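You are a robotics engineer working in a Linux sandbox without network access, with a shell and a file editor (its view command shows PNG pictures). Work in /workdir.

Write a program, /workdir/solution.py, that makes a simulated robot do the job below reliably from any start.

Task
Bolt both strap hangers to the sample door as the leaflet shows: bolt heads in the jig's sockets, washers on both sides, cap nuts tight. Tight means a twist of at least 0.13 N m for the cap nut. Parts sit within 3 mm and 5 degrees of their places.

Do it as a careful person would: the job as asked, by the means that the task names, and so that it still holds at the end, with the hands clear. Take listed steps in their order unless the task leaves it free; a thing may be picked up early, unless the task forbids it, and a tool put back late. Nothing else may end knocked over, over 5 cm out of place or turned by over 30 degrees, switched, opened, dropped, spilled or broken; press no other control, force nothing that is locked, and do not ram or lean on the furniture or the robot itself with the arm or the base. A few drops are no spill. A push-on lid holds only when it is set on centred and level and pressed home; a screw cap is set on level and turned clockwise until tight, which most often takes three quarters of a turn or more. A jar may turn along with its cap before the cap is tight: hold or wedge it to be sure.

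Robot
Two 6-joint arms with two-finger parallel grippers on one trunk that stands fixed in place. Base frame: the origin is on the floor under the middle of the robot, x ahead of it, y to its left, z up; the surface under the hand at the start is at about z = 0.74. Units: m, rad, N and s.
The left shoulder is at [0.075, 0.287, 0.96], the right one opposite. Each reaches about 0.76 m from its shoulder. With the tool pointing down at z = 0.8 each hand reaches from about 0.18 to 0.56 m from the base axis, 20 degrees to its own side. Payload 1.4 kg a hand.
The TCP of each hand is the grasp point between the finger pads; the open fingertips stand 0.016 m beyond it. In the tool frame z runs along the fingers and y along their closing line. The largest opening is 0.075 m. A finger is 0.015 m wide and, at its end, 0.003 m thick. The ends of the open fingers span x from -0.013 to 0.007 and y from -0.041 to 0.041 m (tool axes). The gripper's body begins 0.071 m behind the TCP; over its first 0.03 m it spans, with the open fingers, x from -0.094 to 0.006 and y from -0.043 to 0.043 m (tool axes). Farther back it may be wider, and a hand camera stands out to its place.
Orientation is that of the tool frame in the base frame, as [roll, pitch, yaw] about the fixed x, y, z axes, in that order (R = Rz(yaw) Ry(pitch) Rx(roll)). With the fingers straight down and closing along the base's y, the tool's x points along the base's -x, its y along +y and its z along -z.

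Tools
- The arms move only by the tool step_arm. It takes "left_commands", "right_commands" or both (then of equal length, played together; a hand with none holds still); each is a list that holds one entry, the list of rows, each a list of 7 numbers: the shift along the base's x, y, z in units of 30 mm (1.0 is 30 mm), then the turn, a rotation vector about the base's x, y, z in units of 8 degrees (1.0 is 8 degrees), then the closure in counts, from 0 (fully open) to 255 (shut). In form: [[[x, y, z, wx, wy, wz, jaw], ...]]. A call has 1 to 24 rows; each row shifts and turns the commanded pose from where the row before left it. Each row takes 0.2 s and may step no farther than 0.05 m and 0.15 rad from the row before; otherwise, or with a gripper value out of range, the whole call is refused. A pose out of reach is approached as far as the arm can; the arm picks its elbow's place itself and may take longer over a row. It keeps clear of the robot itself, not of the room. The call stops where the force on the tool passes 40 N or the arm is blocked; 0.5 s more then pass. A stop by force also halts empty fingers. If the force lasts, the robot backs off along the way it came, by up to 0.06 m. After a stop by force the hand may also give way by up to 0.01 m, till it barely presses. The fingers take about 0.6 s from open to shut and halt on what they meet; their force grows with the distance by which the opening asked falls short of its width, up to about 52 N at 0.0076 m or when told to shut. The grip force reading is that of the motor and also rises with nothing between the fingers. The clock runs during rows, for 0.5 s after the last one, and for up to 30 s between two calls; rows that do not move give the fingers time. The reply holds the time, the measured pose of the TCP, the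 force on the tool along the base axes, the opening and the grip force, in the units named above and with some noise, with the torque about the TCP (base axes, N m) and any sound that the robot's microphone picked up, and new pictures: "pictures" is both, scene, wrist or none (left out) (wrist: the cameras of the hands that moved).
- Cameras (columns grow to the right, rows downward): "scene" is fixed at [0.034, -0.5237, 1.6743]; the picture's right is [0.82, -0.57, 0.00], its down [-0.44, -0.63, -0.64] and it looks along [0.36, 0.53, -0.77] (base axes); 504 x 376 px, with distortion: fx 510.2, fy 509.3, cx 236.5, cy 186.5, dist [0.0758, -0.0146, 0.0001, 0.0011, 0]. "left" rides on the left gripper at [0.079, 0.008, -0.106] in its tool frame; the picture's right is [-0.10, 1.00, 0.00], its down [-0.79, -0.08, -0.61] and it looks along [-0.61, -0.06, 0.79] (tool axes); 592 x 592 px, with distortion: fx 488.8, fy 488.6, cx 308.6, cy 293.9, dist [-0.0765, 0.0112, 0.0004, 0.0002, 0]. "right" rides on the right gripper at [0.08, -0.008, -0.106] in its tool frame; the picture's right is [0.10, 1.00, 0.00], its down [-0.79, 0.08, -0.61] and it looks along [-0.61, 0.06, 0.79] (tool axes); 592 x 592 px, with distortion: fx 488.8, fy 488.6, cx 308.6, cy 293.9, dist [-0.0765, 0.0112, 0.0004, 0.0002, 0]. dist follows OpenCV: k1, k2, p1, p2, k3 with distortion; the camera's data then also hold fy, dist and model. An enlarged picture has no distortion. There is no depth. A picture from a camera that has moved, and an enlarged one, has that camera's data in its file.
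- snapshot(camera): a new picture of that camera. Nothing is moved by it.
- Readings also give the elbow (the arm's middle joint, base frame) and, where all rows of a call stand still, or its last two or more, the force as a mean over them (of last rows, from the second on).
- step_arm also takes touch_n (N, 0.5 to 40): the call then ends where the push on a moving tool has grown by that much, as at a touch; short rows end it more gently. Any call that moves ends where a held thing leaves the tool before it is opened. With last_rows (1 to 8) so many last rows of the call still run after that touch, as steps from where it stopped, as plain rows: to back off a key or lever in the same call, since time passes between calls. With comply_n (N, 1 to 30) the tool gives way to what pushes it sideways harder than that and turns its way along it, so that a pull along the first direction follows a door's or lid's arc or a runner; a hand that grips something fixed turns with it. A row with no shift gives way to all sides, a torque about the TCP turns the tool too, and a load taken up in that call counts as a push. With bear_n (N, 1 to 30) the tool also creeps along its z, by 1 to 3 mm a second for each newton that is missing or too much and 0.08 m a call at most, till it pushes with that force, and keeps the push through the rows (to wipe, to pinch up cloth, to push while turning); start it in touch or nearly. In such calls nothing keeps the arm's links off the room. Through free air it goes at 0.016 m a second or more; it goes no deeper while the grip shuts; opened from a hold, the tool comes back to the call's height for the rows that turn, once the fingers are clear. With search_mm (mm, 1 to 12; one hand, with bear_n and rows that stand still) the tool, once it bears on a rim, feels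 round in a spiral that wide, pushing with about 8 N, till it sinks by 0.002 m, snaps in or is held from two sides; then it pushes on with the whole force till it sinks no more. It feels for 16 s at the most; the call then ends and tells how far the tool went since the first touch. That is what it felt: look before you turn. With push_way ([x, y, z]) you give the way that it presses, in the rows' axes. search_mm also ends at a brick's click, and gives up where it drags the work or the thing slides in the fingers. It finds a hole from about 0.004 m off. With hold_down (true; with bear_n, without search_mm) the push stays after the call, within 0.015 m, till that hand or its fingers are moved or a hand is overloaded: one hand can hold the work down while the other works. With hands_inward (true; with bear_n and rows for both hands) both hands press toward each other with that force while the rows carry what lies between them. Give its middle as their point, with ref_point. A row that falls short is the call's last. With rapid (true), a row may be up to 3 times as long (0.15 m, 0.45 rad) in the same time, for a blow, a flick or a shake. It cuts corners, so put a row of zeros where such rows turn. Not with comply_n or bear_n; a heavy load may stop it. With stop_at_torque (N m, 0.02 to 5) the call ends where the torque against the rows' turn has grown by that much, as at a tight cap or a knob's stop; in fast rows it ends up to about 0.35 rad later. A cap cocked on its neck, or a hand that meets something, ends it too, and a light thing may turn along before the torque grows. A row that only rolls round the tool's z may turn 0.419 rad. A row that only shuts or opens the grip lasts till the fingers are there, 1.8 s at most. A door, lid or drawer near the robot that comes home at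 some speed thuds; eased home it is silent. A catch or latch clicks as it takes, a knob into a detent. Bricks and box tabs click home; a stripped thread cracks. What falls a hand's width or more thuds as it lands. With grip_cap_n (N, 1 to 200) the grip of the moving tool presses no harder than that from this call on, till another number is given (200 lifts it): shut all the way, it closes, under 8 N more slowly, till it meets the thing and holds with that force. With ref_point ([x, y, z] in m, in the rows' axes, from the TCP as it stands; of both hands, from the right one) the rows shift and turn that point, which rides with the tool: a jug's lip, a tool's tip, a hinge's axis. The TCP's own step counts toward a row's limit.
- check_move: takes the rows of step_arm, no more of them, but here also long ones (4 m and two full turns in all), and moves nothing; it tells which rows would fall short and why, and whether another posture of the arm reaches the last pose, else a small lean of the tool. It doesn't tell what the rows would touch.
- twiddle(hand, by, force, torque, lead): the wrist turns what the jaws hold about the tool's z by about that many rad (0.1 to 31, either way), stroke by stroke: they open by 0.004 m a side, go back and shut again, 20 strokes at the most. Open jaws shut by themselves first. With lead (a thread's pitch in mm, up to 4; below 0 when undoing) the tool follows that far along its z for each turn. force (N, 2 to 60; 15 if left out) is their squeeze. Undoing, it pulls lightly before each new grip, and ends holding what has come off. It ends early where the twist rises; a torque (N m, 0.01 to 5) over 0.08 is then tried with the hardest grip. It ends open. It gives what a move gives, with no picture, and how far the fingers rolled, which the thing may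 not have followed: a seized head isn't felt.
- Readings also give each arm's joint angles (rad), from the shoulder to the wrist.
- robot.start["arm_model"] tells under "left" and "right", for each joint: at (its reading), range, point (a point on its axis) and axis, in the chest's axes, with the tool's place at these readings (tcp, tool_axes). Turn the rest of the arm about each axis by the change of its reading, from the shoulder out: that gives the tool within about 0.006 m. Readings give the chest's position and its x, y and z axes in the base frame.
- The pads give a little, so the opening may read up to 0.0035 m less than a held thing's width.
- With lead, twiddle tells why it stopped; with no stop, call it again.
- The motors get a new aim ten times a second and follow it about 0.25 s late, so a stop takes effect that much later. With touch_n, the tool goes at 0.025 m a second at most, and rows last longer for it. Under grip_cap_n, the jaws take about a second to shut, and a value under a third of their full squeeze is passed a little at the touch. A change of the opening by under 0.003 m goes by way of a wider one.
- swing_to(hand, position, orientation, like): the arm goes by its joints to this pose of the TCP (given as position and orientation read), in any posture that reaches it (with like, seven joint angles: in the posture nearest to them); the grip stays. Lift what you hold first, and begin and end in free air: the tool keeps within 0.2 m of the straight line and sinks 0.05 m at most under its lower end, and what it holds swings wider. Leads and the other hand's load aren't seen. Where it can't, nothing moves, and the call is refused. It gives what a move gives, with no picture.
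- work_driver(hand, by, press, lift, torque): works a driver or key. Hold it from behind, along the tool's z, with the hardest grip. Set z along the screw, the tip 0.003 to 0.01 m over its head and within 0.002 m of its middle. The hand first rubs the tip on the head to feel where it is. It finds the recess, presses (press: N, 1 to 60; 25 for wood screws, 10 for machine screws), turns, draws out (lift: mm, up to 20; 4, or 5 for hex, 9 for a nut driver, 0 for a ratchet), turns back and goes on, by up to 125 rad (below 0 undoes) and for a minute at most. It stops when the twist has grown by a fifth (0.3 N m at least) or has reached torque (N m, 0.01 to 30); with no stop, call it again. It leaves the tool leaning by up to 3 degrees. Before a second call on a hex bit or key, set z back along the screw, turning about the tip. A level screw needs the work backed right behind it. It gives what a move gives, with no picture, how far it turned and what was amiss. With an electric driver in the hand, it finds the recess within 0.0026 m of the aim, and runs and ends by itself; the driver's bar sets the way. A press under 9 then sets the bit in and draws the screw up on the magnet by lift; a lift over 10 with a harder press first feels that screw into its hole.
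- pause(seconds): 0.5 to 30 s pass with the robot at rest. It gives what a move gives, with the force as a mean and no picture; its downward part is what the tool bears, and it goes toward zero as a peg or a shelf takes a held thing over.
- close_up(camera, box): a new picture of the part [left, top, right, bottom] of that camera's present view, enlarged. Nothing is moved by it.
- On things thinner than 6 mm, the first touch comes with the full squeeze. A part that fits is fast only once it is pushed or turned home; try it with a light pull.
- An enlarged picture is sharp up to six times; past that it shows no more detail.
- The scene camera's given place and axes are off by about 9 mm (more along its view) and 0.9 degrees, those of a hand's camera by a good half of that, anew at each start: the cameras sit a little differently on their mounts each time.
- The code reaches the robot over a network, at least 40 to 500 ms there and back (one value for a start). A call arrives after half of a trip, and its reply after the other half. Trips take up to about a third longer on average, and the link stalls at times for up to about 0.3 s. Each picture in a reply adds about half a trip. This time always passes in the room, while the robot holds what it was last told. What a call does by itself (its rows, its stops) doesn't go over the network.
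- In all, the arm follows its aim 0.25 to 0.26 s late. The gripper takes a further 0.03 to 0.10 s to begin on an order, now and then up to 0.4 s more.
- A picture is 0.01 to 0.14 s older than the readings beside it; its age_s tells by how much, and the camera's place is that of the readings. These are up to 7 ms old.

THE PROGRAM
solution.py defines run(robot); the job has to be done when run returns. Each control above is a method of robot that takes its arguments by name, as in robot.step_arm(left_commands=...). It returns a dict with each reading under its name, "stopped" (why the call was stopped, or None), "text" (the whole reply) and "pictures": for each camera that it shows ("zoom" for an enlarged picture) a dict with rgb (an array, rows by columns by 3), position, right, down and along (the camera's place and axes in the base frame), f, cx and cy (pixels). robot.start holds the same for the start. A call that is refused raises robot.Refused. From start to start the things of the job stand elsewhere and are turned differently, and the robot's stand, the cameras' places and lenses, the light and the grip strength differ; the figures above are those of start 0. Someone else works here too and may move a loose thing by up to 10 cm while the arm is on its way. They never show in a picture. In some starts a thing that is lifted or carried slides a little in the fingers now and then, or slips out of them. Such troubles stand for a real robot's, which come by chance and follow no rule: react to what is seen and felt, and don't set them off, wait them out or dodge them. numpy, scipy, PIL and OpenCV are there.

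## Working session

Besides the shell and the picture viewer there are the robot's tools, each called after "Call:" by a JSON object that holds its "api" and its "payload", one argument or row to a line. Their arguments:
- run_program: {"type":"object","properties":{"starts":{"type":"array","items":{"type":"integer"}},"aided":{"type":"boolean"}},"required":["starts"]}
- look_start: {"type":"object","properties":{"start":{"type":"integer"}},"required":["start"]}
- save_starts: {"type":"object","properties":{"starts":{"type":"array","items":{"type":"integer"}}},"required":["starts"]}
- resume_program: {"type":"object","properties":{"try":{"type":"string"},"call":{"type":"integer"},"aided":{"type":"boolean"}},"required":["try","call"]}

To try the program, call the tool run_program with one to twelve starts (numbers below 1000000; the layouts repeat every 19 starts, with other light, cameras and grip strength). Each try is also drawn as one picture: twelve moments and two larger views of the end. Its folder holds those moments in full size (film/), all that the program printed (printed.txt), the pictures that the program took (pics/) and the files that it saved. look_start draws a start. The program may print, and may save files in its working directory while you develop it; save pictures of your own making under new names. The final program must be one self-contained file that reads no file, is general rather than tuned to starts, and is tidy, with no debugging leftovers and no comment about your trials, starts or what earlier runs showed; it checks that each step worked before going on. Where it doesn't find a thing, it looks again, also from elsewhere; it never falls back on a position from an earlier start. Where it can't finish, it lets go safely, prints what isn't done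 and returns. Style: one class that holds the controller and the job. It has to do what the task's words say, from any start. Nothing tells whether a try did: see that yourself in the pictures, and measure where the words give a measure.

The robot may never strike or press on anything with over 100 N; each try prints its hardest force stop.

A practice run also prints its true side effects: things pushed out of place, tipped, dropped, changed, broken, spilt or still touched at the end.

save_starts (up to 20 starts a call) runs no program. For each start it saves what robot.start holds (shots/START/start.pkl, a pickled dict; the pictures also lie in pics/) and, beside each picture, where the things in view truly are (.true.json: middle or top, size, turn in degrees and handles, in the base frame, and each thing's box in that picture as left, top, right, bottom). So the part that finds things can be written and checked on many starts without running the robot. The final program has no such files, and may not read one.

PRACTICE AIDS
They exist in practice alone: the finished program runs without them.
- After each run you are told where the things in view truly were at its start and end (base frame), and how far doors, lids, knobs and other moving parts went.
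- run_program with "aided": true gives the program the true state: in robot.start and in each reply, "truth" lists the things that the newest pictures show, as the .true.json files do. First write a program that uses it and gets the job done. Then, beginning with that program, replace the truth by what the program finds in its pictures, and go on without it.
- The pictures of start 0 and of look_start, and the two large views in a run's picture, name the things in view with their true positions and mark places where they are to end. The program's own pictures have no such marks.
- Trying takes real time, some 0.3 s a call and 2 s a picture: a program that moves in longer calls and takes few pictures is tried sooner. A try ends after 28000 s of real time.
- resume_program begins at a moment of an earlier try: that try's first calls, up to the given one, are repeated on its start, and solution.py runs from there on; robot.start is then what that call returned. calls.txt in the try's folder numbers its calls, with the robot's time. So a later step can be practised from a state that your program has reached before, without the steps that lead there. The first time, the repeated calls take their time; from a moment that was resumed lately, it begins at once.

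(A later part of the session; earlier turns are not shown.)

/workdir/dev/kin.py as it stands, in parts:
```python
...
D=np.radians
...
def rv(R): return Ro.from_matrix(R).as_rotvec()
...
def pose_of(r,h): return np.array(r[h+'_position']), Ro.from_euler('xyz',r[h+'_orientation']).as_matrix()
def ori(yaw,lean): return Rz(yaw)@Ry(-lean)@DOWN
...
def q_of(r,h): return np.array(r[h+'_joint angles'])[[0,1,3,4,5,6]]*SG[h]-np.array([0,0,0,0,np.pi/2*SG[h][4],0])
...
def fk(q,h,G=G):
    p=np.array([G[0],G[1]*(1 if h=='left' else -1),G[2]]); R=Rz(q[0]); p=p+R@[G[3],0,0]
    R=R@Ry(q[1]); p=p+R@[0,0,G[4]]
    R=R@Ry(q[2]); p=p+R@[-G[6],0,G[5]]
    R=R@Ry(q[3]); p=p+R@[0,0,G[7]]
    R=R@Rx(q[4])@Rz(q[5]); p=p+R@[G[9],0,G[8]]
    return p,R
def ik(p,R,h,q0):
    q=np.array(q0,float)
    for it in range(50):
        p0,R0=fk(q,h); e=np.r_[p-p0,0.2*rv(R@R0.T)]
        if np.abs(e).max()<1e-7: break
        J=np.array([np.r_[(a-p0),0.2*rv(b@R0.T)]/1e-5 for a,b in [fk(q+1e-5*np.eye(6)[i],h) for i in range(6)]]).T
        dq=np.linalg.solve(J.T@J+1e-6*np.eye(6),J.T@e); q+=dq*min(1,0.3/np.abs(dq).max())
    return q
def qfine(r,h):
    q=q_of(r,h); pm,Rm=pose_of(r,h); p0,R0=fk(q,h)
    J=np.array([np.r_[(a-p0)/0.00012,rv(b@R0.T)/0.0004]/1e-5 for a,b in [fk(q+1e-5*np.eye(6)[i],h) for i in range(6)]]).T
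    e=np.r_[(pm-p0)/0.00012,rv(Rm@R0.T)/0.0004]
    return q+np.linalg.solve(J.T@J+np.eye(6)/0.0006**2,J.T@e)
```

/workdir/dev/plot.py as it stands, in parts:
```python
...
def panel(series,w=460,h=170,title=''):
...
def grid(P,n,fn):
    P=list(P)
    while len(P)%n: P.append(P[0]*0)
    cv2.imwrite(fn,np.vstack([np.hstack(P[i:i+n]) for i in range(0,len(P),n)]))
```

```bash
cd /workdir && cat > dev/sysid2.py <<'EOF'
import sys,glob; sys.path.insert(0,'dev')
from kin import *
from plot import *
L=[l for f in glob.glob('runs/007_*/log.pkl') for l in pickle.load(open(f,'rb'))]
P=[]
def scatter(x,y,t):
    o=np.argsort(x); return panel([(np.array(x)[o],np.array(y)[o])],title=t,w=600,h=250)
for i in range(6):
    X=[(l['qs'][h][0]-l['q0'][h])[i]*1000 for l in L if l['tag']=='pulse' for h in l['qs']]
    Y=[(l['q1'][h]-l['q0'][h])[i]*1000 for l in L if l['tag']=='pulse' for h in l['qs']]
    P.append(scatter(X,Y,'pulse j%d'%(i+1)))
grid(P,2,'tmp/a.png')
for a in (1.5,2.0,2.6):
    for h in ('left','right'):
        E=np.array([(l['q1'][h]-l['info'][h][1])*1000 for l in L if l['tag']=='dither' and l['info'][h][0]==a])
        C=np.array([(fk(l['q1'][h],h)[0]-fk(l['info'][h][1],h)[0])*1000 for l in L if l['tag']=='dither' and l['info'][h][0]==a])
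        print(a,h,E.mean(0).round(1),E.std(0).round(1),C.mean(0).round(1),C.std(0).round(2))
print(np.diff([l['clock'] for l in L[:96]])[[1,2,3,60,61,62]],[round(l['dt'],2) for l in L[:96:10]])
EOF
python3 dev/sysid2.py
```

```text
1.5 left [ 0.1 -2.2  8.5 -3.   0.8  0.6] [2.5 6.4 5.6 3.2 3.7 3.1] [-1.5  0.4 -1.3] [1.18 1.12 2.87]
1.5 right [ 0.9 -0.1  7.9 -2.3  1.4  0.1] [2.1 6.2 5.8 4.3 2.2 2.6] [-1.6 -0.5 -2.2] [1.05 1.22 3.27]
2.0 left [ 0.5 -0.6  8.9 -2.9  1.1  0.3] [2.5 4.2 5.1 3.1 2.  2.9] [-1.8  0.5 -2.1] [1.16 1.27 1.2 ]
2.0 right [ 0.5  1.4  7.9 -2.3  1.9 -0.1] [1.9 5.5 6.5 3.4 2.2 2.7] [-1.7 -0.8 -3. ] [1.21 1.05 2.73]
2.6 left [ 0.3 -1.5 10.9 -3.6  1.6  1.4] [1.8 3.  5.8 3.5 1.6 1.9] [-2.1  0.5 -2.2] [1.01 0.91 1.37]
2.6 right [ 1.   1.4  9.7 -3.4  2.1  0.1] [1.7 3.4 6.3 3.9 1.5 2.5] [-2.  -0.7 -3.4] [0.83 1.02 1.76]
[1.4 1.2 1.3 2.6 2.6 2.6] [3.1, 1.04, 1.27, 1.15, 1.4, 1.84, 2.18, 1.93, 1.86, 1.66]
```

View /workdir/tmp/a.png

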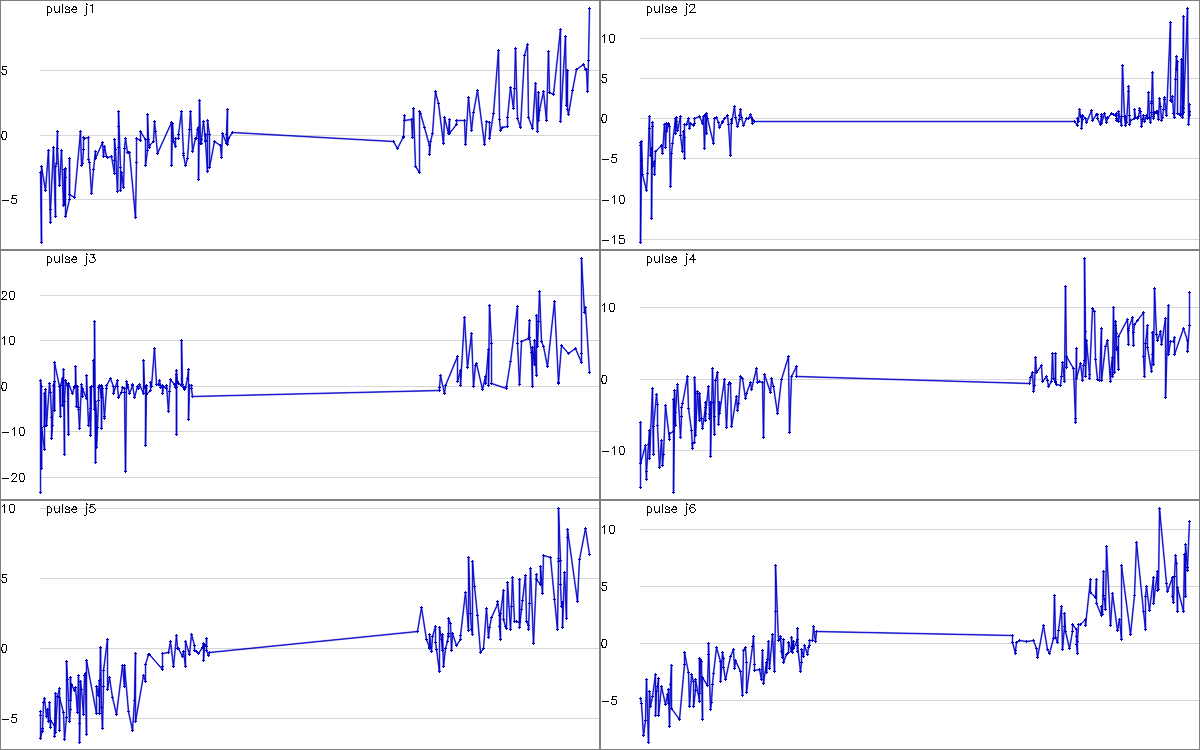

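```bash
cd /workdir && cat > dev/simple.py <<'EOF'
class Rig:
    def __init__(s,robot):
        s.r=robot; s.cmd={h:pose_of(robot.start,h) for h in ('left','right')}
        s.Q={h:ik(*s.cmd[h],h,q_of(robot.start,h)) for h in s.cmd}; s.LOG=[]; s.jaw={'left':0,'right':0}; s.last=robot.start
    def goq(s,qs,**kw):
        a={}
        for h in qs:
            rows=[]
            for q in qs[h]:
                p,R=fk(q,h); p0,R0=s.cmd[h]
                rows.append(list((p-p0)/0.03)+list(rv(R@R0.T)/D(8))+[s.jaw[h]]); s.cmd[h]=(p,R); s.Q[h]=q.copy()
            a[h+'_commands']=[rows]
        s.last=s.r.step_arm(**a,**kw)
        if s.last['stopped']: print(s.last['stopped'])
        return s.last
    def to(s,T,**kw):
        q1={h:ik(np.array(T[h][0]),T[h][1],h,s.Q[h]) for h in T}
        n=int(min(24,max(2,max(np.abs(q1[h]-s.Q[h]).max() for h in T)/0.1+1)))
        return s.goq({h:[s.Q[h]+(q1[h]-s.Q[h])*(i+1)/n for i in range(n)] for h in T},rapid=True,**kw)
    def pic(s,h,box=None):
        r=s.r.snapshot(camera=h) if box is None else s.r.close_up(camera=h,box=box)
        p=r['pictures'][h if box is None else 'zoom']
        p=dict(p,hand=h,box=box)
        if h!='scene': p.update(q=qfine(s.last,h),qc=s.Q[h].copy(),gap=s.last[h+'_finger_gap'],tcp=pose_of(s.last,h))
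        s.LOG.append(p); return p
    def zoom(s,h,X,half):
        p=s.LOG[-1] if s.LOG[-1]['box'] is None else [l for l in s.LOG if l['box'] is None and l['hand']==h][-1]
        c=np.array(X)-p['position']; u=p['cx']+p['f']*(c@p['right'])/(c@p['along']); v=p['cy']+p['f']*(c@p['down'])/(c@p['along'])
        H,W=p['rgb'].shape[:2]; hv=half*H/W
        u=np.clip(u,half,W-half); v=np.clip(v,hv,H-hv)
        return s.pic(h,[float(u-half),float(v-hv),float(u+half),float(v+hv)])
    def save(s): pickle.dump(s.LOG,open('log.pkl','wb'))
EOF
cat dev/kin.py dev/simple.py > solution.py; cat >> solution.py <<'EOF'
def run(robot):
    g=Rig(robot)
    T={t['name']+str(i):np.array(t['centre']) for i,t in enumerate(robot.start['truth'])}
    door=T['sample door0']; h1=T['strap hanger1']; b0=T['door bolt3']; w0=T['black washer4']
    g.to({'right':([0.25,-0.4,0.95],ori(D(-20),D(0))),'left':([0.2,0.38,0.98],ori(D(10),D(0)))})
    g.pic('scene')
    for X,hf in [([0.56,0.056,0.76],80),([0.56,0.156,0.76],42),([0.56,-0.044,0.76],42),(door,70),(h1+[0.04,0,0],50),(w0+[-0.025,-0.07,0],65)]: g.zoom('scene',X,hf)
    R=[([0.35,-0.15,0.92],20,0),([0.42,-0.05,0.92],30,5),([0.42,0.0,0.86],10,10),([0.45,-0.08,0.83],40,10),([0.48,-0.06,0.81],20,20),([0.53,-0.05,0.81],28,30),([0.58,-0.05,0.81],26,33),([0.55,-0.05,0.82],-5,33),([0.55,-0.05,0.83],55,33),([0.47,0.0,0.84],60,20),
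       ([0.42,-0.15,0.87],-10,5),([0.42,-0.25,0.85],30,10),([0.48,-0.2,0.835],10,20),([0.54,-0.17,0.835],15,30),([0.38,-0.18,0.81],10,30),([0.33,-0.1,0.8],25,38),([0.35,-0.15,0.92],20,0),([0.28,-0.3,0.95],0,0)]
    for k,(p,y,l) in enumerate(R):
        g.to({'right':(p,ori(D(y),D(l)))}); g.pic('right')
        if k in(3,4,5,6): g.zoom('right',[0.533 if k<6 else 0.593,-0.044,0.76],110)
        if k in(11,12,13,14): g.zoom('right',b0+[0,-0.024,0],130)
        if k in(14,): g.zoom('right',T['cap nut15']+[0.02,-0.048,0],130)
    L=[([0.35,0.3,0.93],0,0),([0.35,0.33,0.86],10,10),([0.4,0.4,0.86],-20,10),([0.48,0.36,0.92],5,10),([0.55,0.38,0.86],5,28),([0.58,0.35,0.83],15,34),([0.52,0.3,0.86],35,25),([0.45,0.22,0.92],-25,5),([0.48,0.17,0.85],-15,15),([0.55,0.16,0.83],-15,28),([0.45,0.1,0.85],-45,15),([0.42,0.1,0.84],0,10),([0.36,0.15,0.85],60,5),([0.35,0.05,0.9],-50,5),([0.42,-0.05,0.85],-45,25),([0.35,0.3,0.93],0,0)]
    for k,(p,y,l) in enumerate(L):
        g.to({'left':(p,ori(D(y),D(l)))}); g.pic('left')
        if k in(4,5,6): g.zoom('left',h1+[0.02,0.06,0],130)
        if k in(4,5): g.zoom('left',h1+[0.02,-0.05,0],130)
    g.save()
EOF
```

```text
(no output)
```

Call:
{"api": "run_program", "payload": {
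  "starts": [7,12],
  "aided": true
}}

```text
start 7: the program ran to its end; ended at 93 s after 90 calls; force stops 0; side effects: none; picture: runs/008_start7/film.png
truly, at the start (base frame, m): sample door middle [0.433, 0.361, 0.77], turned -101.0 degrees; strap hanger middle [0.683, 0.392, 0.756], turned 4.0 degrees; strap hanger middle [0.768, 0.399, 0.756], turned 4.0 degrees; door bolt middle [0.587, -0.118, 0.77], turned -83.0 degrees; black washer middle [0.527, -0.121, 0.762], turned -87.0 degrees; black washer middle [0.472, -0.124, 0.762], turned -87.0 degrees; door bolt middle [0.589, -0.165, 0.77], turned -96.0 degrees; black washer middle [0.529, -0.169, 0.762], turned -87.0 degrees; black washer middle [0.474, -0.172, 0.762], turned -87.0 degrees; door bolt middle [0.592, -0.213, 0.77], turned -73.0 degrees; black washer middle [0.532, -0.217, 0.762], turned -87.0 degrees; black washer middle [0.477, -0.22, 0.762], turned -87.0 degrees; door bolt middle [0.594, -0.261, 0.77], turned -89.0 degrees; black washer middle [0.535, -0.265, 0.762], turned -87.0 degrees; black washer middle [0.48, -0.268, 0.762], turned -87.0 degrees; cap nut middle [0.417, -0.127, 0.762], turned -87.0 degrees
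truly, at the end (base frame, m): sample door middle [0.433, 0.361, 0.77], turned -101.0 degrees; strap hanger middle [0.683, 0.392, 0.756], turned 4.0 degrees; strap hanger middle [0.768, 0.399, 0.756], turned 4.0 degrees; door bolt middle [0.587, -0.118, 0.77], turned -83.0 degrees; black washer middle [0.527, -0.121, 0.762], turned -87.0 degrees; black washer middle [0.472, -0.124, 0.762], turned -87.0 degrees; door bolt middle [0.589, -0.165, 0.77], turned -96.0 degrees; black washer middle [0.529, -0.169, 0.762], turned -87.0 degrees; black washer middle [0.474, -0.172, 0.762], turned -87.0 degrees; door bolt middle [0.592, -0.213, 0.77], turned -73.0 degrees; black washer middle [0.532, -0.217, 0.762], turned -87.0 degrees; black washer middle [0.477, -0.22, 0.762], turned -87.0 degrees; door bolt middle [0.594, -0.261, 0.77], turned -89.0 degrees; black washer middle [0.535, -0.265, 0.762], turned -87.0 degrees; black washer middle [0.48, -0.268, 0.762], turned -87.0 degrees; cap nut middle [0.417, -0.127, 0.762], turned -87.0 degrees

start 12: the program ran to its end; ended at 94 s after 90 calls; force stops 0; side effects: none; picture: runs/008_start12/film.png
truly, at the start (base frame, m): sample door middle [0.451, 0.345, 0.77], turned -97.0 degrees; strap hanger middle [0.728, 0.39, 0.756], turned 23.0 degrees; strap hanger middle [0.806, 0.423, 0.756], turned 23.0 degrees; door bolt middle [0.57, -0.147, 0.77], turned -86.0 degrees; black washer middle [0.51, -0.146, 0.762], turned -90.0 degrees; black washer middle [0.455, -0.146, 0.762], turned -90.0 degrees; door bolt middle [0.57, -0.195, 0.77], turned -99.0 degrees; black washer middle [0.51, -0.194, 0.762], turned -90.0 degrees; black washer middle [0.455, -0.194, 0.762], turned -90.0 degrees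; door bolt middle [0.57, -0.243, 0.77], turned -76.0 degrees; black washer middle [0.51, -0.242, 0.762], turned -90.0 degrees; black washer middle [0.455, -0.242, 0.762], turned -90.0 degrees; door bolt middle [0.569, -0.291, 0.77], turned -92.0 degrees; black washer middle [0.509, -0.29, 0.762], turned -90.0 degrees; black washer middle [0.454, -0.29, 0.762], turned -90.0 degrees; cap nut middle [0.4, -0.146, 0.762], turned -90.0 degrees
truly, at the end (base frame, m): sample door middle [0.451, 0.345, 0.77], turned -97.0 degrees; strap hanger middle [0.728, 0.39, 0.756], turned 23.0 degrees; strap hanger middle [0.806, 0.423, 0.756], turned 23.0 degrees; door bolt middle [0.57, -0.147, 0.77], turned -86.0 degrees; door bolt middle [0.57, -0.195, 0.77], turned -99.0 degrees; black washer middle [0.51, -0.194, 0.762], turned -90.0 degrees; black washer middle [0.455, -0.194, 0.762], turned -90.0 degrees; door bolt middle [0.57, -0.243, 0.77], turned -76.0 degrees; black washer middle [0.51, -0.242, 0.762], turned -90.0 degrees; black washer middle [0.455, -0.242, 0.762], turned -90.0 degrees; door bolt middle [0.569, -0.291, 0.77], turned -92.0 degrees; black washer middle [0.509, -0.29, 0.762], turned -90.0 degrees; black washer middle [0.454, -0.29, 0.762], turned -90.0 degrees; cap nut middle [0.4, -0.146, 0.762], turned -90.0 degrees; cap nut middle [0.4, -0.242, 0.762], turned -56.0 degrees; cap nut middle [0.399, -0.29, 0.762], turned -39.0 degrees
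```

```bash
cd /workdir && cat > dev/sheet.py <<'EOF'
import sys,pickle,cv2,numpy as np
def sheet(ims,n,w,fn,labels=None,gamma=1.0):
    o=[]
    for i,im in enumerate(ims):
        c=np.zeros((w,w,3),np.uint8); s=w/max(im.shape[:2]); im=cv2.resize(im,None,fx=s,fy=s,interpolation=cv2.INTER_AREA if s<1 else cv2.INTER_CUBIC)[:w,:w]
        c[:im.shape[0],:im.shape[1]]=(255*(im/255.)**gamma).astype(np.uint8); cv2.putText(c,str(labels[i] if labels else i),(3,16),0,0.55,(0,255,0),2); o.append(c)
    while len(o)%n: o.append(o[0]*0)
    cv2.imwrite(fn,np.vstack([np.hstack(o[i:i+n]) for i in range(0,len(o),n)]))
EOF
python3 - <<'EOF'
import sys; sys.path.insert(0,'dev')
from sheet import *
L=pickle.load(open('runs/008_start7/log.pkl','rb'))
I=[i for i,l in enumerate(L) if l['hand']!='scene' and l['box']]
print(I)
I=[I[k] for k in (0,1,3,4,5,6,7,8,9,10,11,12)]
sheet([L[i]['rgb'][:,:,::-1] for i in I],4,480,'tmp/a.png',I,0.65)
EOF
```

```text
[11, 13, 15, 17, 23, 25, 27, 29, 30, 39, 40, 42, 43, 45]
```

View /workdir/tmp/a.png

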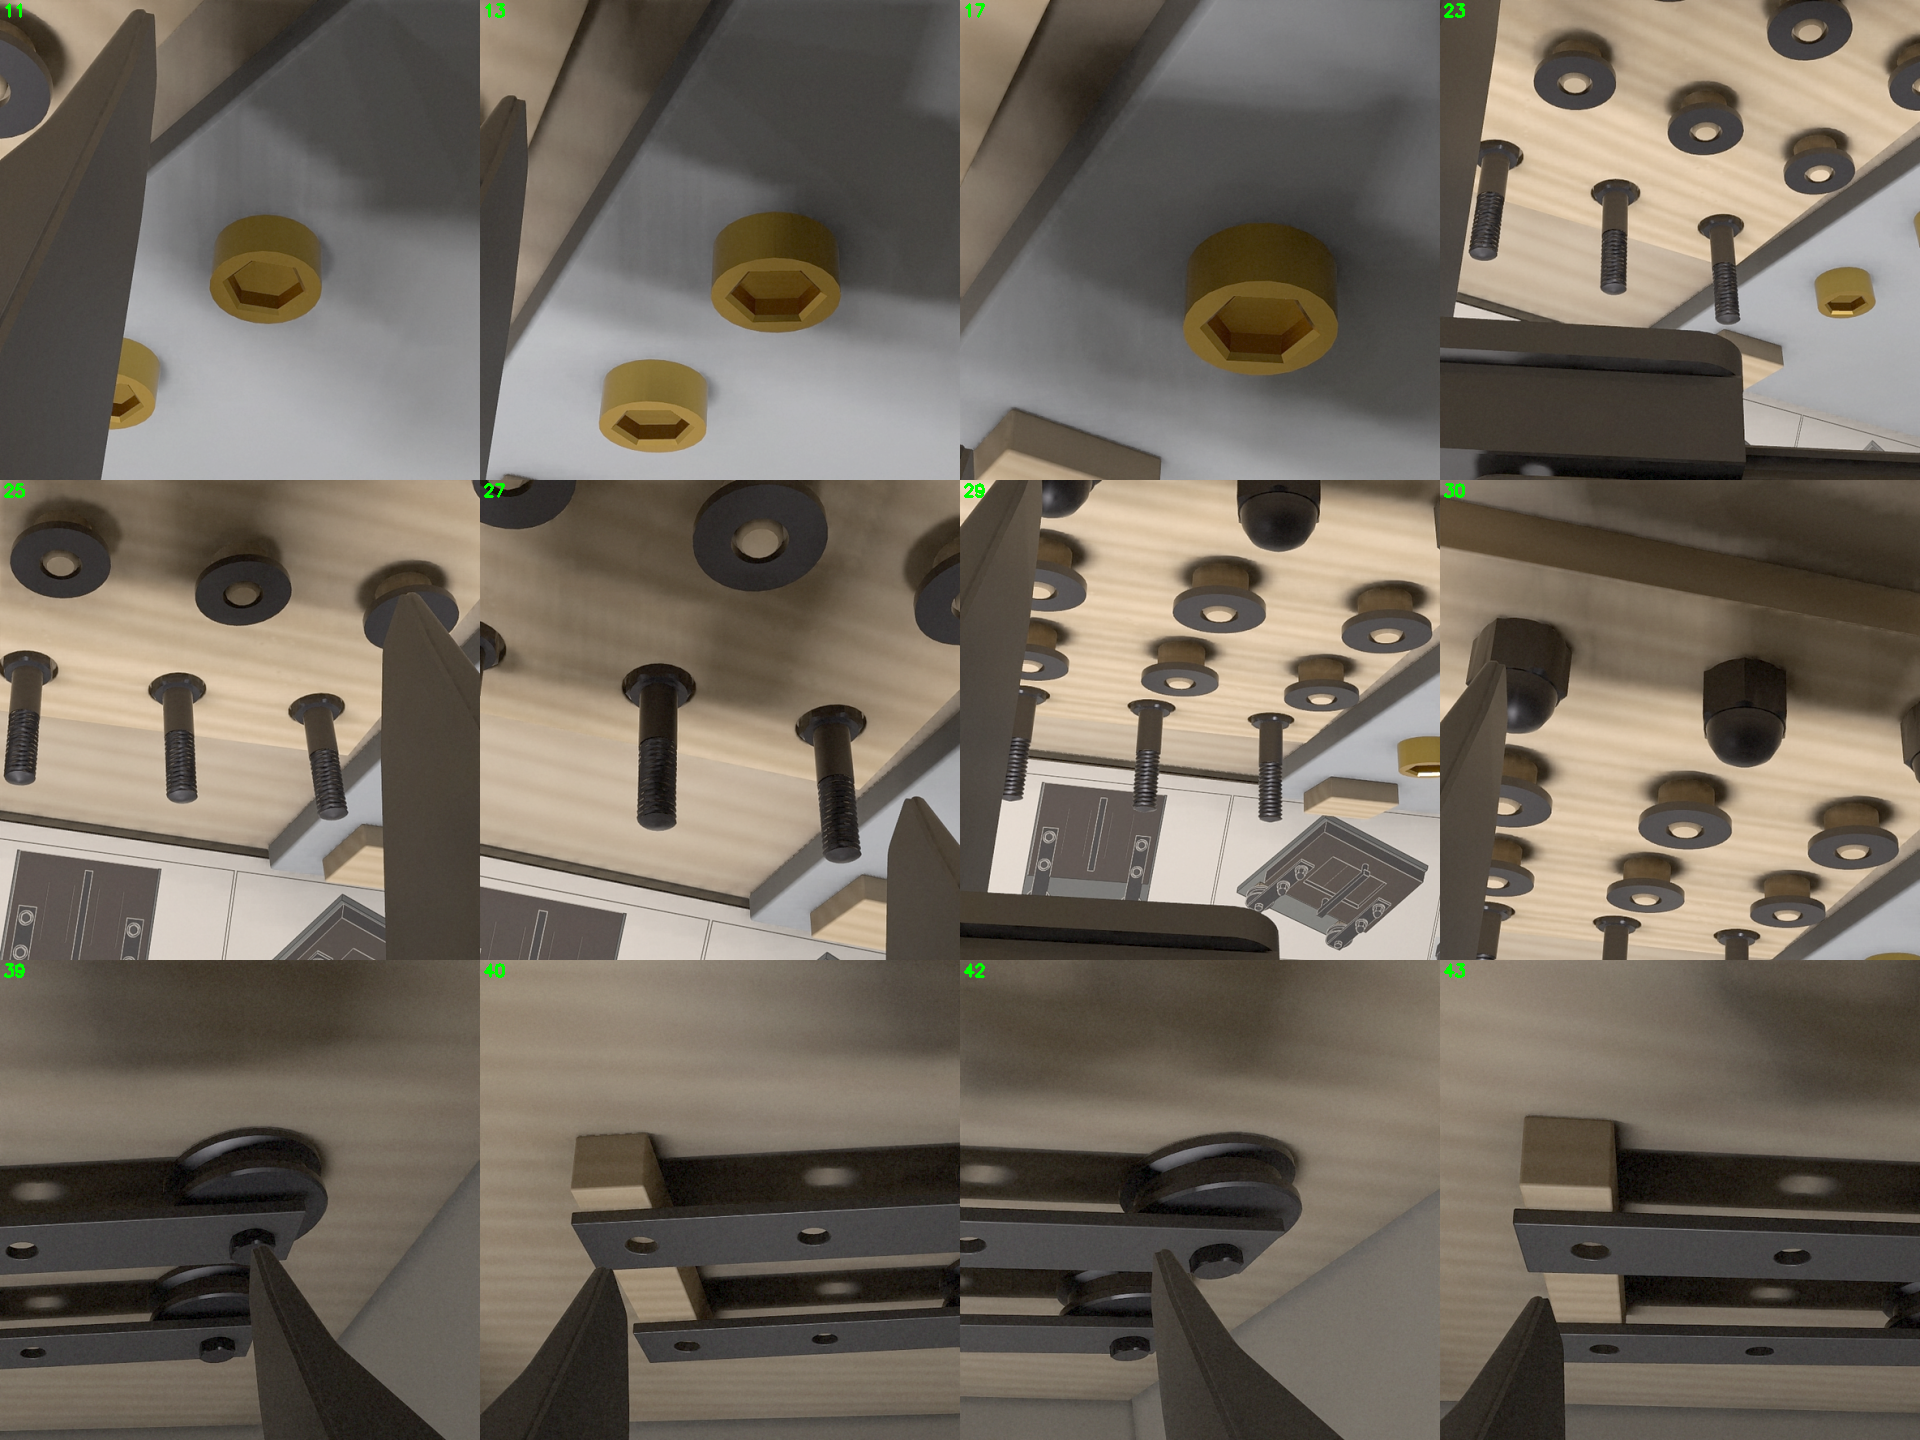

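```bash
cd /workdir
cat > dev/geo.py <<'EOF'
import numpy as np
import cv2
from scipy.spatial import ConvexHull
from scipy.spatial.transform import Rotation

MM = 0.001
DEG = np.pi / 180
UP = np.array([0.0, 0.0, 1.0])


# ---------------------------------------------------------------- poses

def turn(vector):
    """Rotation matrix of a rotation vector."""
    return cv2.Rodrigues(np.asarray(vector, float))[0]


def turn_vector(matrix):
    return Rotation.from_matrix(matrix[:3, :3]).as_rotvec()


def pose(place=(0, 0, 0), rotation=(0, 0, 0)):
    """4x4 pose from a place and a rotation vector or matrix."""
    out = np.eye(4)
    out[:3, :3] = rotation if np.ndim(rotation) == 2 else turn(rotation)
    out[:3, 3] = place
    return out


def flat(x=0.0, y=0.0, z=0.0, yaw=0.0):
    """A level pose."""
    return pose((x, y, z), (0, 0, yaw))


def inverse(T):
    return pose(-T[:3, :3].T @ T[:3, 3], T[:3, :3].T)


def apply(T, points):
    return np.asarray(points, float) @ T[:3, :3].T + T[:3, 3]


def shifted(T, by):
    return pose(T[:3, 3] + by, T[:3, :3])


def yaw_of(T):
    return np.arctan2(T[1, 0] - T[0, 1], T[0, 0] + T[1, 1])


def tilt_of(T):
    return np.arccos(np.clip(T[2, 2], -1, 1))


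def wrap(angle, period=2 * np.pi):
    return (angle + period / 2) % period - period / 2


def norm(vectors):
    return np.linalg.norm(vectors, axis=-1)


def cross_matrix(v):
    return np.array([[0, -v[2], v[1]], [v[2], 0, -v[0]], [-v[1], v[0], 0.0]])


def twist_map(T):
    """Takes a small motion (shift, turn) in the frame T to the frame that T is given in."""
    out = np.zeros((6, 6))
    out[:3, :3] = out[3:, 3:] = T[:3, :3]
    out[:3, 3:] = cross_matrix(T[:3, 3]) @ T[:3, :3]
    return out


# ---------------------------------------------------------------- shapes

class Solid:
    """A convex piece of a thing, given by its corners in millimetres, less its convex holes."""

    def __init__(self, corners, colour=None, holes=(), outlined=True):
        self.corners = np.asarray(corners, float) * MM
        self.colour, self.holes, self.outlined = colour, holes, outlined
        self.middle = (self.corners.min(0) + self.corners.max(0)) / 2
        self.radius = norm(self.corners - self.middle).max()
        hull = ConvexHull(self.corners)
        self.planes = np.unique(hull.equations.round(7), axis=0)
        edges = []
        for i, others in enumerate(hull.neighbors):
            for k, j in enumerate(others):
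                first, second = hull.equations[i, :3], hull.equations[j, :3]
                if j > i and first @ second < 0.9999:
                    a, b = self.corners[np.delete(hull.simplices[i], k)]
                    cuts = np.linspace(a, b, int(norm(b - a) / (8 * MM)) + 2)
                    edges += [(p, q, first, second) for p, q in zip(cuts, cuts[1:])]
        self.edges = np.array(edges)
        self.sharp = (self.edges[:, 2] * self.edges[:, 3]).sum(1) < 0.75

    def edges_seen_from(self, eye):
        """The two ends of each edge that shows from the eye unless something hides it."""
        facing = np.einsum("eij,ej->ei", self.edges[:, 2:], eye - self.edges[:, 0]) > 0
        shown = (facing[:, 0] != facing[:, 1]) | (facing[:, 0] & self.sharp)
        return np.concatenate([self.edges[shown, :2]] + [h.edges[h.sharp, :2] for h in self.holes])

    def span(self, eye, rays, grown=0.0):
        """Where each ray enters and leaves the piece, and through which planes."""
        slope = rays @ self.planes[:, :3].T + 1e-12
        reach = (grown - self.planes[:, :3] @ eye - self.planes[:, 3]) / slope
        enter, leave = np.where(slope < 0, reach, -np.inf), np.where(slope > 0, reach, np.inf)
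        return enter.max(1), leave.min(1), enter.argmax(1), leave.argmin(1)

    def hit(self, eye, rays):
        """Depth and surface normal where each ray meets the piece."""
        depth, leave, plane, _ = self.span(eye, rays)
        normal = self.planes[plane, :3]
        for hole in self.holes:
            begin, end, _, wall = hole.span(eye, rays, 1e-5)
            inside = (begin <= depth) & (depth < end)
            depth = np.where(inside, end, depth)
            normal[inside] = -hole.planes[wall[inside], :3]
        return np.where((depth < leave) & (depth > 0), depth, np.inf), normal


def box(xs, ys, zs, *args, **options):
    return Solid([(x, y, z) for x in xs for y in ys for z in zs], *args, **options)


def lathe(profile, *args, at=(0, 0), sides=28, **options):
    """An upright round piece from (radius, height) pairs."""
    angles = np.arange(sides) * 2 * np.pi / sides
    grow = 1 + (np.pi / sides) ** 2 / 3
    return Solid([(at[0] + grow * r * np.cos(a), at[1] + grow * r * np.sin(a), z)
                  for r, z in profile for a in angles], *args, **options)


def hexagon(profile, *args, at=(0, 0), yaw=0.0, **options):
    """An upright six-sided piece from (width across flats, height) pairs; two flats face along y."""
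    angles = yaw + np.arange(6) * np.pi / 3
    return Solid([(at[0] + w / 3 ** 0.5 * np.cos(a), at[1] + w / 3 ** 0.5 * np.sin(a), z)
                  for w, z in profile for a in angles], *args, **options)


# ---------------------------------------------------------------- pictures

class Picture:
    """A picture without distortion, with its pinhole model."""

    def __init__(self, data):
        self.focal = np.array([data["f"], data.get("fy", data["f"])], float)
        self.centre = np.array([data["cx"], data["cy"]], float)
        rgb = np.ascontiguousarray(data["rgb"]).astype(np.float32)
        self.size = np.array(rgb.shape[1::-1])
        if data.get("dist") is not None:
            K = np.diag([*self.focal, 1.0])
            K[:2, 2] = self.centre
            maps = cv2.initUndistortRectifyMap(K, np.asarray(data["dist"], float), None, K,
                                               rgb.shape[1::-1], cv2.CV_32FC1)
            rgb = cv2.remap(rgb, *maps, cv2.INTER_CUBIC, borderMode=cv2.BORDER_REPLICATE)
        self.rgb = np.maximum(rgb, 0)

    def project(self, points):
        points = np.asarray(points, float)
        return points[..., :2] / np.maximum(points[..., 2:], 1e-3) * self.focal + self.centre

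    def rays(self, pixels):
        return np.c_[(pixels - self.centre) / self.focal, np.ones(len(pixels))]

    def holds(self, pixels, margin=4):
        return ((pixels > margin) & (pixels < self.size - 1 - margin)).all(-1)


def sample(image, pixels):
    """The image's values at a 2D array of pixel positions."""
    pixels = np.asarray(pixels, np.float32)
    return cv2.remap(image, pixels[..., 0], pixels[..., 1], cv2.INTER_LINEAR,
                     borderMode=cv2.BORDER_REPLICATE)


def cast(scene, rays):
    """Depth, expected colour and owner along rays; scene lists (solids, pose in the camera)."""
    depth, owner = np.full(len(rays), np.inf), np.full(len(rays), -1)
    colour = np.full((len(rays), 3), 100.0)
    units = rays / norm(rays)[:, None]
    for index, (solids, T) in enumerate(scene):
        eye = inverse(T)[:3, 3]
        for solid in solids:
            middle = apply(T, solid.middle)
            near = np.flatnonzero(middle @ middle - np.maximum(units @ middle, 0) ** 2 < solid.radius ** 2)
            if len(near):
                reach, normal = solid.hit(eye, rays[near] @ T[:3, :3])
                front = reach < depth[near]
                near = near[front]
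                depth[near], owner[near] = reach[front], index
                colour[near] = np.outer(0.42 + 0.58 * np.maximum(normal[front, 2], 0), solid.colour)
    return depth, colour, owner


def contrast(first, second):
    return 2 * (second - first) / (first + second + 12)


class Outline:
    """Points on the edges that a picture should show, with the step in colour across each."""

    def __init__(self, picture, scene, wanted, spacing=5.0, most=160):
        points, along, owner = [np.zeros((0, 3))], [np.zeros((0, 2))], [np.zeros(0, int)]
        piece = [np.zeros(0, int)]
        for index in wanted:
            solids, T = scene[index]
            eye = inverse(T)[:3, 3]
            for number, solid in enumerate(solids):
                if not solid.outlined:
                    continue
                ends = apply(T, solid.edges_seen_from(eye))
                pixels = picture.project(ends)
                shown = (ends[..., 2] > 0.03).all(1) & picture.holds(pixels).any(1)
                ends, run = ends[shown], pixels[shown, 1] - pixels[shown, 0]
                length = norm(run) + 1e-9
                total = np.cumsum(length)
                if not len(total):
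                    continue
                step = max(spacing, total[-1] / most)
                marks = np.arange(step / 2, total[-1], step)
                edge = np.searchsorted(total, marks)
                rest = ((total[edge] - marks) / length[edge])[:, None]
                points.append(ends[edge, 0] * rest + ends[edge, 1] * (1 - rest))
                along.append(run[edge] / length[edge, None])
                owner.append(np.full(len(edge), index))
                piece.append(np.full(len(edge), number))
        self.points, self.along, self.owner, self.piece = map(np.concatenate, (points, along, owner, piece))
        self.pixels = picture.project(self.points)
        self.across = self.along[:, ::-1] * (-1, 1)
        aside = self.across * np.maximum(1.8, 0.3 * MM * picture.focal[0] / self.points[:, 2:])
        rays = picture.rays(np.concatenate([self.pixels, self.pixels - aside, self.pixels + aside]))
        depth, colour, _ = cast(scene, rays)
        colour = colour.reshape(3, -1, 3)
        self.step = contrast(colour[1], colour[2])
        self.keep((depth[:len(aside)] > self.points[:, 2] - 0.4 * MM) & (norm(self.step) > 0.45)
                  & picture.holds(self.pixels))

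    def keep(self, chosen):
        self.__dict__.update({name: value[chosen] for name, value in self.__dict__.items()})

    def motion(self, picture):
        """How each point moves in the picture with a small motion in the camera's frame."""
        x, y = (self.points[:, :2] / self.points[:, 2:]).T
        near, zero = 1 / self.points[:, 2], np.zeros(len(x))
        return np.stack([np.stack([near, zero, -x * near, -x * y, 1 + x * x, -y], 1) * picture.focal[0],
                         np.stack([zero, near, -y * near, -1 - y * y, x * y, x], 1) * picture.focal[1]], 1)

    def candidates(self, picture, reach, count=4):
        """Offsets and strengths of the best matching edges on each point's normal."""
        offsets = np.arange(-reach - 3, reach + 4)
        line = self.pixels[:, None] + self.across[:, None] * offsets[:, None]
        profile = sum(sample(picture.rgb, line + self.along[:, None] * k) for k in range(-2, 3)) / 5
        before, after = (profile[:, :-4] + 2 * profile[:, 1:-3]) / 3, (2 * profile[:, 3:-1] + profile[:, 4:]) / 3
        expected = norm(self.step)[:, None]
        way = self.step / expected
        slope = np.einsum("nkc,nc->nk", after - before, way)
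        strength = np.einsum("nkc,nc->nk", contrast(before, after), way)[:, 1:-1] / (0.6 * expected)
        left, middle, right = slope[:, :-2], slope[:, 1:-1], slope[:, 2:]
        strength = np.where((middle >= left) & (middle > right) & (strength > 0.2), strength, 0)
        place = offsets[3:-3] + 0.5 * (right - left) / np.maximum(2 * middle - left - right, 1e-3)
        best = np.argsort(-strength, axis=1)[:, :count]
        return np.take_along_axis(place, best, 1), np.minimum(np.take_along_axis(strength, best, 1), 1)
EOF
cat > dev/shapes.py <<'EOF'
from geo import *
BLACK, BRASS, GREY = (26, 24, 26), (135, 98, 20), (112, 112, 116)
WOOD, DARK_WOOD, TABLE_TOP = (180, 146, 105), (58, 47, 42), (135, 115, 90)
SOCKETS = [(-30, -100), (30, -100), (-30, 100), (30, 100)]
COLUMNS = (72, 24, -24, -72)
TABLE = [box((-2000, 2000), (-2000, 2000), (-50, 0), TABLE_TOP, outlined=False)]
JIG = ([box((-140, 135), (-135, 135), (0, 12), GREY), box((-134, -114), (-120, 120), (12, 15), WOOD)]
       + [box((92, 128), (y - 18, y + 18), (12, 22), WOOD) for y in (-100, 100)]
       + [lathe([(12.5, 12), (12.5, 23)], BRASS, at=at,
                holes=[hexagon([(15.3, 21.8), (17.7, 23)], at=at), hexagon([(15.3, 17), (15.3, 21.8)], at=at)]) for at in SOCKETS])
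BOARD = ([box((-102, 102), (-90, 90), (0, 12), WOOD)]
         + [lathe([(8, 12), (8, 21)], WOOD, at=(x, y), sides=12, outlined=False) for x in (25, -30) for y in COLUMNS]
         + [lathe([(4, 21), (4, 24)], WOOD, at=(x, y), sides=12, outlined=False) for x in (25, -30) for y in COLUMNS])
BOLT = [hexagon([(14.3, 0), (14.3, 6)], BLACK), lathe([(4.76, 6), (4.76, 43), (3.8, 44)], BLACK)]
WASHER = [lathe([(12.5, 0), (12.5, 2)], BLACK, holes=[lathe([(5.5, 0), (5.5, 2)])])]
NUT = [hexagon([(17.5, 0), (17.5, 11)], BLACK),
       lathe([(8.3, 11)] + [(8.3 * np.cos(a), 11.7 + 8.3 * np.sin(a)) for a in np.radians([0, 16, 32, 48, 64, 80])], BLACK, sides=20)]
DOOR = [box((-100, 100), (-130, 130), (0, 20), DARK_WOOD,
            holes=[box((-50, 50), (-70, 70), (15, 20))] + [lathe([(6, 0), (6, 20)], at=(x + 45, y)) for x, y in SOCKETS]),
        box((-80, 80), (-7, 7), (48, 60), (40, 40, 40))] + [lathe([(5, 20), (5, 48)], BLACK, at=(x, 0)) for x in (-68, 68)]
HANGER = [box((-50, 125), (-15, 15), (0, 5), BLACK, holes=[lathe([(5.75, 0), (5.75, 5)], at=(x, 0)) for x in (-30, 30)]),
          lathe([(28, -22), (28, -19)], BLACK, at=(110, 0), sides=40), lathe([(28, -7), (28, -4)], BLACK, at=(110, 0), sides=40),
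          lathe([(21, -19), (21, -7)], BLACK, at=(110, 0), outlined=False),
          hexagon([(14.3, 5), (14.3, 11)], BLACK, at=(110, 0))]
BATTEN = [box((-11, 11), (-65, 65), (0, 22), WOOD)]
def finger(side):
    return [Solid([(x, side * y, z) for x, y, z in [(7, 0, 16), (7, 2.5, 16), (-5, 0, 16), (-5, 2.5, 16), (7, 0, -14), (7, 9, -14), (-30, 0, -14), (-30, 9, -14)]], (60,54,48)),
            Solid([(x, side * y, z) for x, y, z in [(7, 0, -14), (7, 9, -14), (-30, 0, -14), (-30, 9, -14), (7, 0, -62), (7, 30, -62), (7,30,-50), (-70, 0, -62), (-70, 30, -62)]], (60,54,48), outlined=False)]
PALM = [box((-94, 8), (-70, 70), (-110, -58), (60,54,48), outlined=False)]
EOF
cat > dev/ba0.py <<'EOF'
import sys; sys.path.insert(0,'/workdir/dev')
from shapes import *
import shapes, pickle, json
np.set_printoptions(precision=3, suppress=True, linewidth=200)
def world(start):
    T=json.load(open(f'/workdir/shots/{start%19}/pics/000_scene.true.json'))['things']
    W={'table':(TABLE,flat(z=.74)),'jig':(JIG,flat(.563,.056,.74))}
    W['door']=(DOOR,flat(*T[0]['centre'][:2],.74,(T[0]['yaw']+90)*DEG))
    for k in (1,2): W['h%d'%k]=(HANGER,flat(*T[k]['centre'][:2],.762,(T[k]['yaw']+90)*DEG)@flat(-.044))
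    W['batten']=(BATTEN,W['h1'][1]@flat(-.035,-.0425,-.022))
    A=np.array([(x,y) for y in COLUMNS for x in (85,25,-30)]+[(-85,72)])*MM; B=np.array([t['centre'][:2] for t in T[3:16]])
    a,b=A-A.mean(0),B-B.mean(0); yaw=np.arctan2((a[:,0]*b[:,1]-a[:,1]*b[:,0]).sum(),(a*b).sum())
    Tb=flat(*B.mean(0),.74,yaw)@flat(*-A.mean(0)); W['board']=(BOARD,Tb)
    for i,y in enumerate(COLUMNS):
        W['b%d'%i]=(BOLT,Tb@flat(.085,y*MM,.008,([4,-9,14,-2][i]-90)*DEG))
        W['n%d'%i]=(NUT,Tb@flat(-.085,y*MM,.012,(17*i-90)*DEG+np.pi/2))
        W['b%d'%i]=(BOLT,W['b%d'%i][1]@flat(yaw=np.pi/2))
        for j,x in enumerate((25,-30)): W['w%d%d'%(i,j)]=(WASHER,Tb@flat(x*MM,y*MM,.021))
    return W
def campose(d):
    R=np.array([d['right'],d['down'],d['along']]).T; u,_,v=np.linalg.svd(R); return pose(d['position'],u@v)
def draw(pic,o,off=None,ok=None,s=2,gamma=0.6):
    im=cv2.resize((255*(np.clip(pic.rgb,0,255)/255)**gamma).astype(np.uint8)[:,:,::-1],None,fx=s,fy=s,interpolation=cv2.INTER_CUBIC)
    for i,p in enumerate(o.pixels):
        cv2.circle(im,tuple(np.round(((p+.5)*s-.5)*16).astype(int).tolist()),20,(0,255,0) if ok is None or ok[i] else (0,0,255),-1,cv2.LINE_AA,4)
    return im
def scene_of(W,C,d,Tt=None):
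    sc=[(s,inverse(C)@T) for s,T in W.values()]
    if 'tcp' in d:
        if Tt is None: Tt=inverse(campose(d))@pose(*d['tcp'])
        sc+=[(FING[0],Tt@flat(y=-d['gap']/2)),(FING[1],Tt@flat(y=d['gap']/2)),(PALM,Tt)]
    return sc
FING=[finger(-1),finger(1)]
rng=np.random.default_rng(0)
def coarse(pic,o,J,S,levels=(8,4,2)):
    idx=rng.permutation(len(o.pixels))[:200]; J=J[idx]; L=np.log(pic.rgb+6)
    wt=(o.across[idx][:,:,None]*(o.step[idx]/norm(o.step[idx])[:,None]**2)[:,None,:]).astype(np.float32)
    Z=rng.multivariate_normal(np.zeros(len(S)),S,4000,method='eigh')
    H=np.einsum('nai,naj->ij',J,J)/len(J)
    for b in levels:
        B=cv2.GaussianBlur(L,(0,0),b); gx=cv2.Sobel(B,-1,1,0)*b*2.5/8; gy=cv2.Sobel(B,-1,0,1)*b*2.5/8
        Sb=np.linalg.solve(np.eye(len(S))+S@H/(0.6*b)**2,S)*0.5
        for it in range(3):
            px=o.pixels[idx]+(Z@J.reshape(-1,len(S)).T).reshape(len(Z),-1,2)
            sc=np.clip((sample(gx,px)*wt[:,0]+sample(gy,px)*wt[:,1]).sum(2),-.1,.5).mean(1)
            top=Z[np.argsort(-sc)[:20]]
            Z=np.concatenate([top,top[rng.integers(0,20,500)]+rng.multivariate_normal(np.zeros(len(S)),(Sb+Sb.T)/2,500,method='eigh')])
    return top[0]
def fitcam(W,C,d,S,wanted=None,do_coarse=True,Tt=None):
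    pic=Picture(d); wanted=wanted or range(1,len(W))
    for it,reach in enumerate(([0,0] if do_coarse else [])+[10,6,4]):
        o=Outline(pic,scene_of(W,C,d,Tt),wanted); J=o.motion(pic)
        if reach==0: z=coarse(pic,o,J,S if it==0 else S/6)
        else:
            off,st=o.candidates(pic,reach); Jn=np.einsum('na,nai->ni',o.across,J); z=np.zeros(6)
            for sg in np.geomspace(reach/2,max(reach/6,.8),8):
                e=off-(Jn@z)[:,None]; w=st**2*np.exp(-.5*(e/sg)**2); k=w.argmax(1); n=np.arange(len(k)); w=w[n,k]; w=w/(w+.1); y=off[n,k]
                H=Jn.T@(Jn*w[:,None])/sg**2; z=np.linalg.solve(H+np.linalg.inv(S),Jn.T@(w*y)/sg**2)
        C=C@inverse(pose(z[:3],z[3:]))
    return C,pic,o,w,(y-Jn@z),H
if __name__=='__main__':
    from sheet import sheet
    ims=[]
    for st in (7,12):
        L=pickle.load(open(f'runs/008_start{st}/log.pkl','rb')); W=world(st)
        names=list(W); parts=[i for i,n in enumerate(names) if n[0] in 'wn' or n=='door' or n[0]=='h']
        S=np.diag([.007]*3+[.012]*3)**2
        C=fitcam(W,campose(L[0]),L[0],S,parts)[0]
        for k in (1,4,5,6):
            C2,pic,o,w,e,H=fitcam(W,C,L[k],S/100)
            ims.append(draw(pic,o,ok=w>.5))
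    cv2.imwrite('tmp/a.png',np.vstack([np.hstack(ims[4:6]),np.hstack([ims[2],ims[7]])]))
EOF
time python3 dev/ba0.py
```

```text
real	0m4.978s
user	0m8.072s
sys	0m0.464s
```

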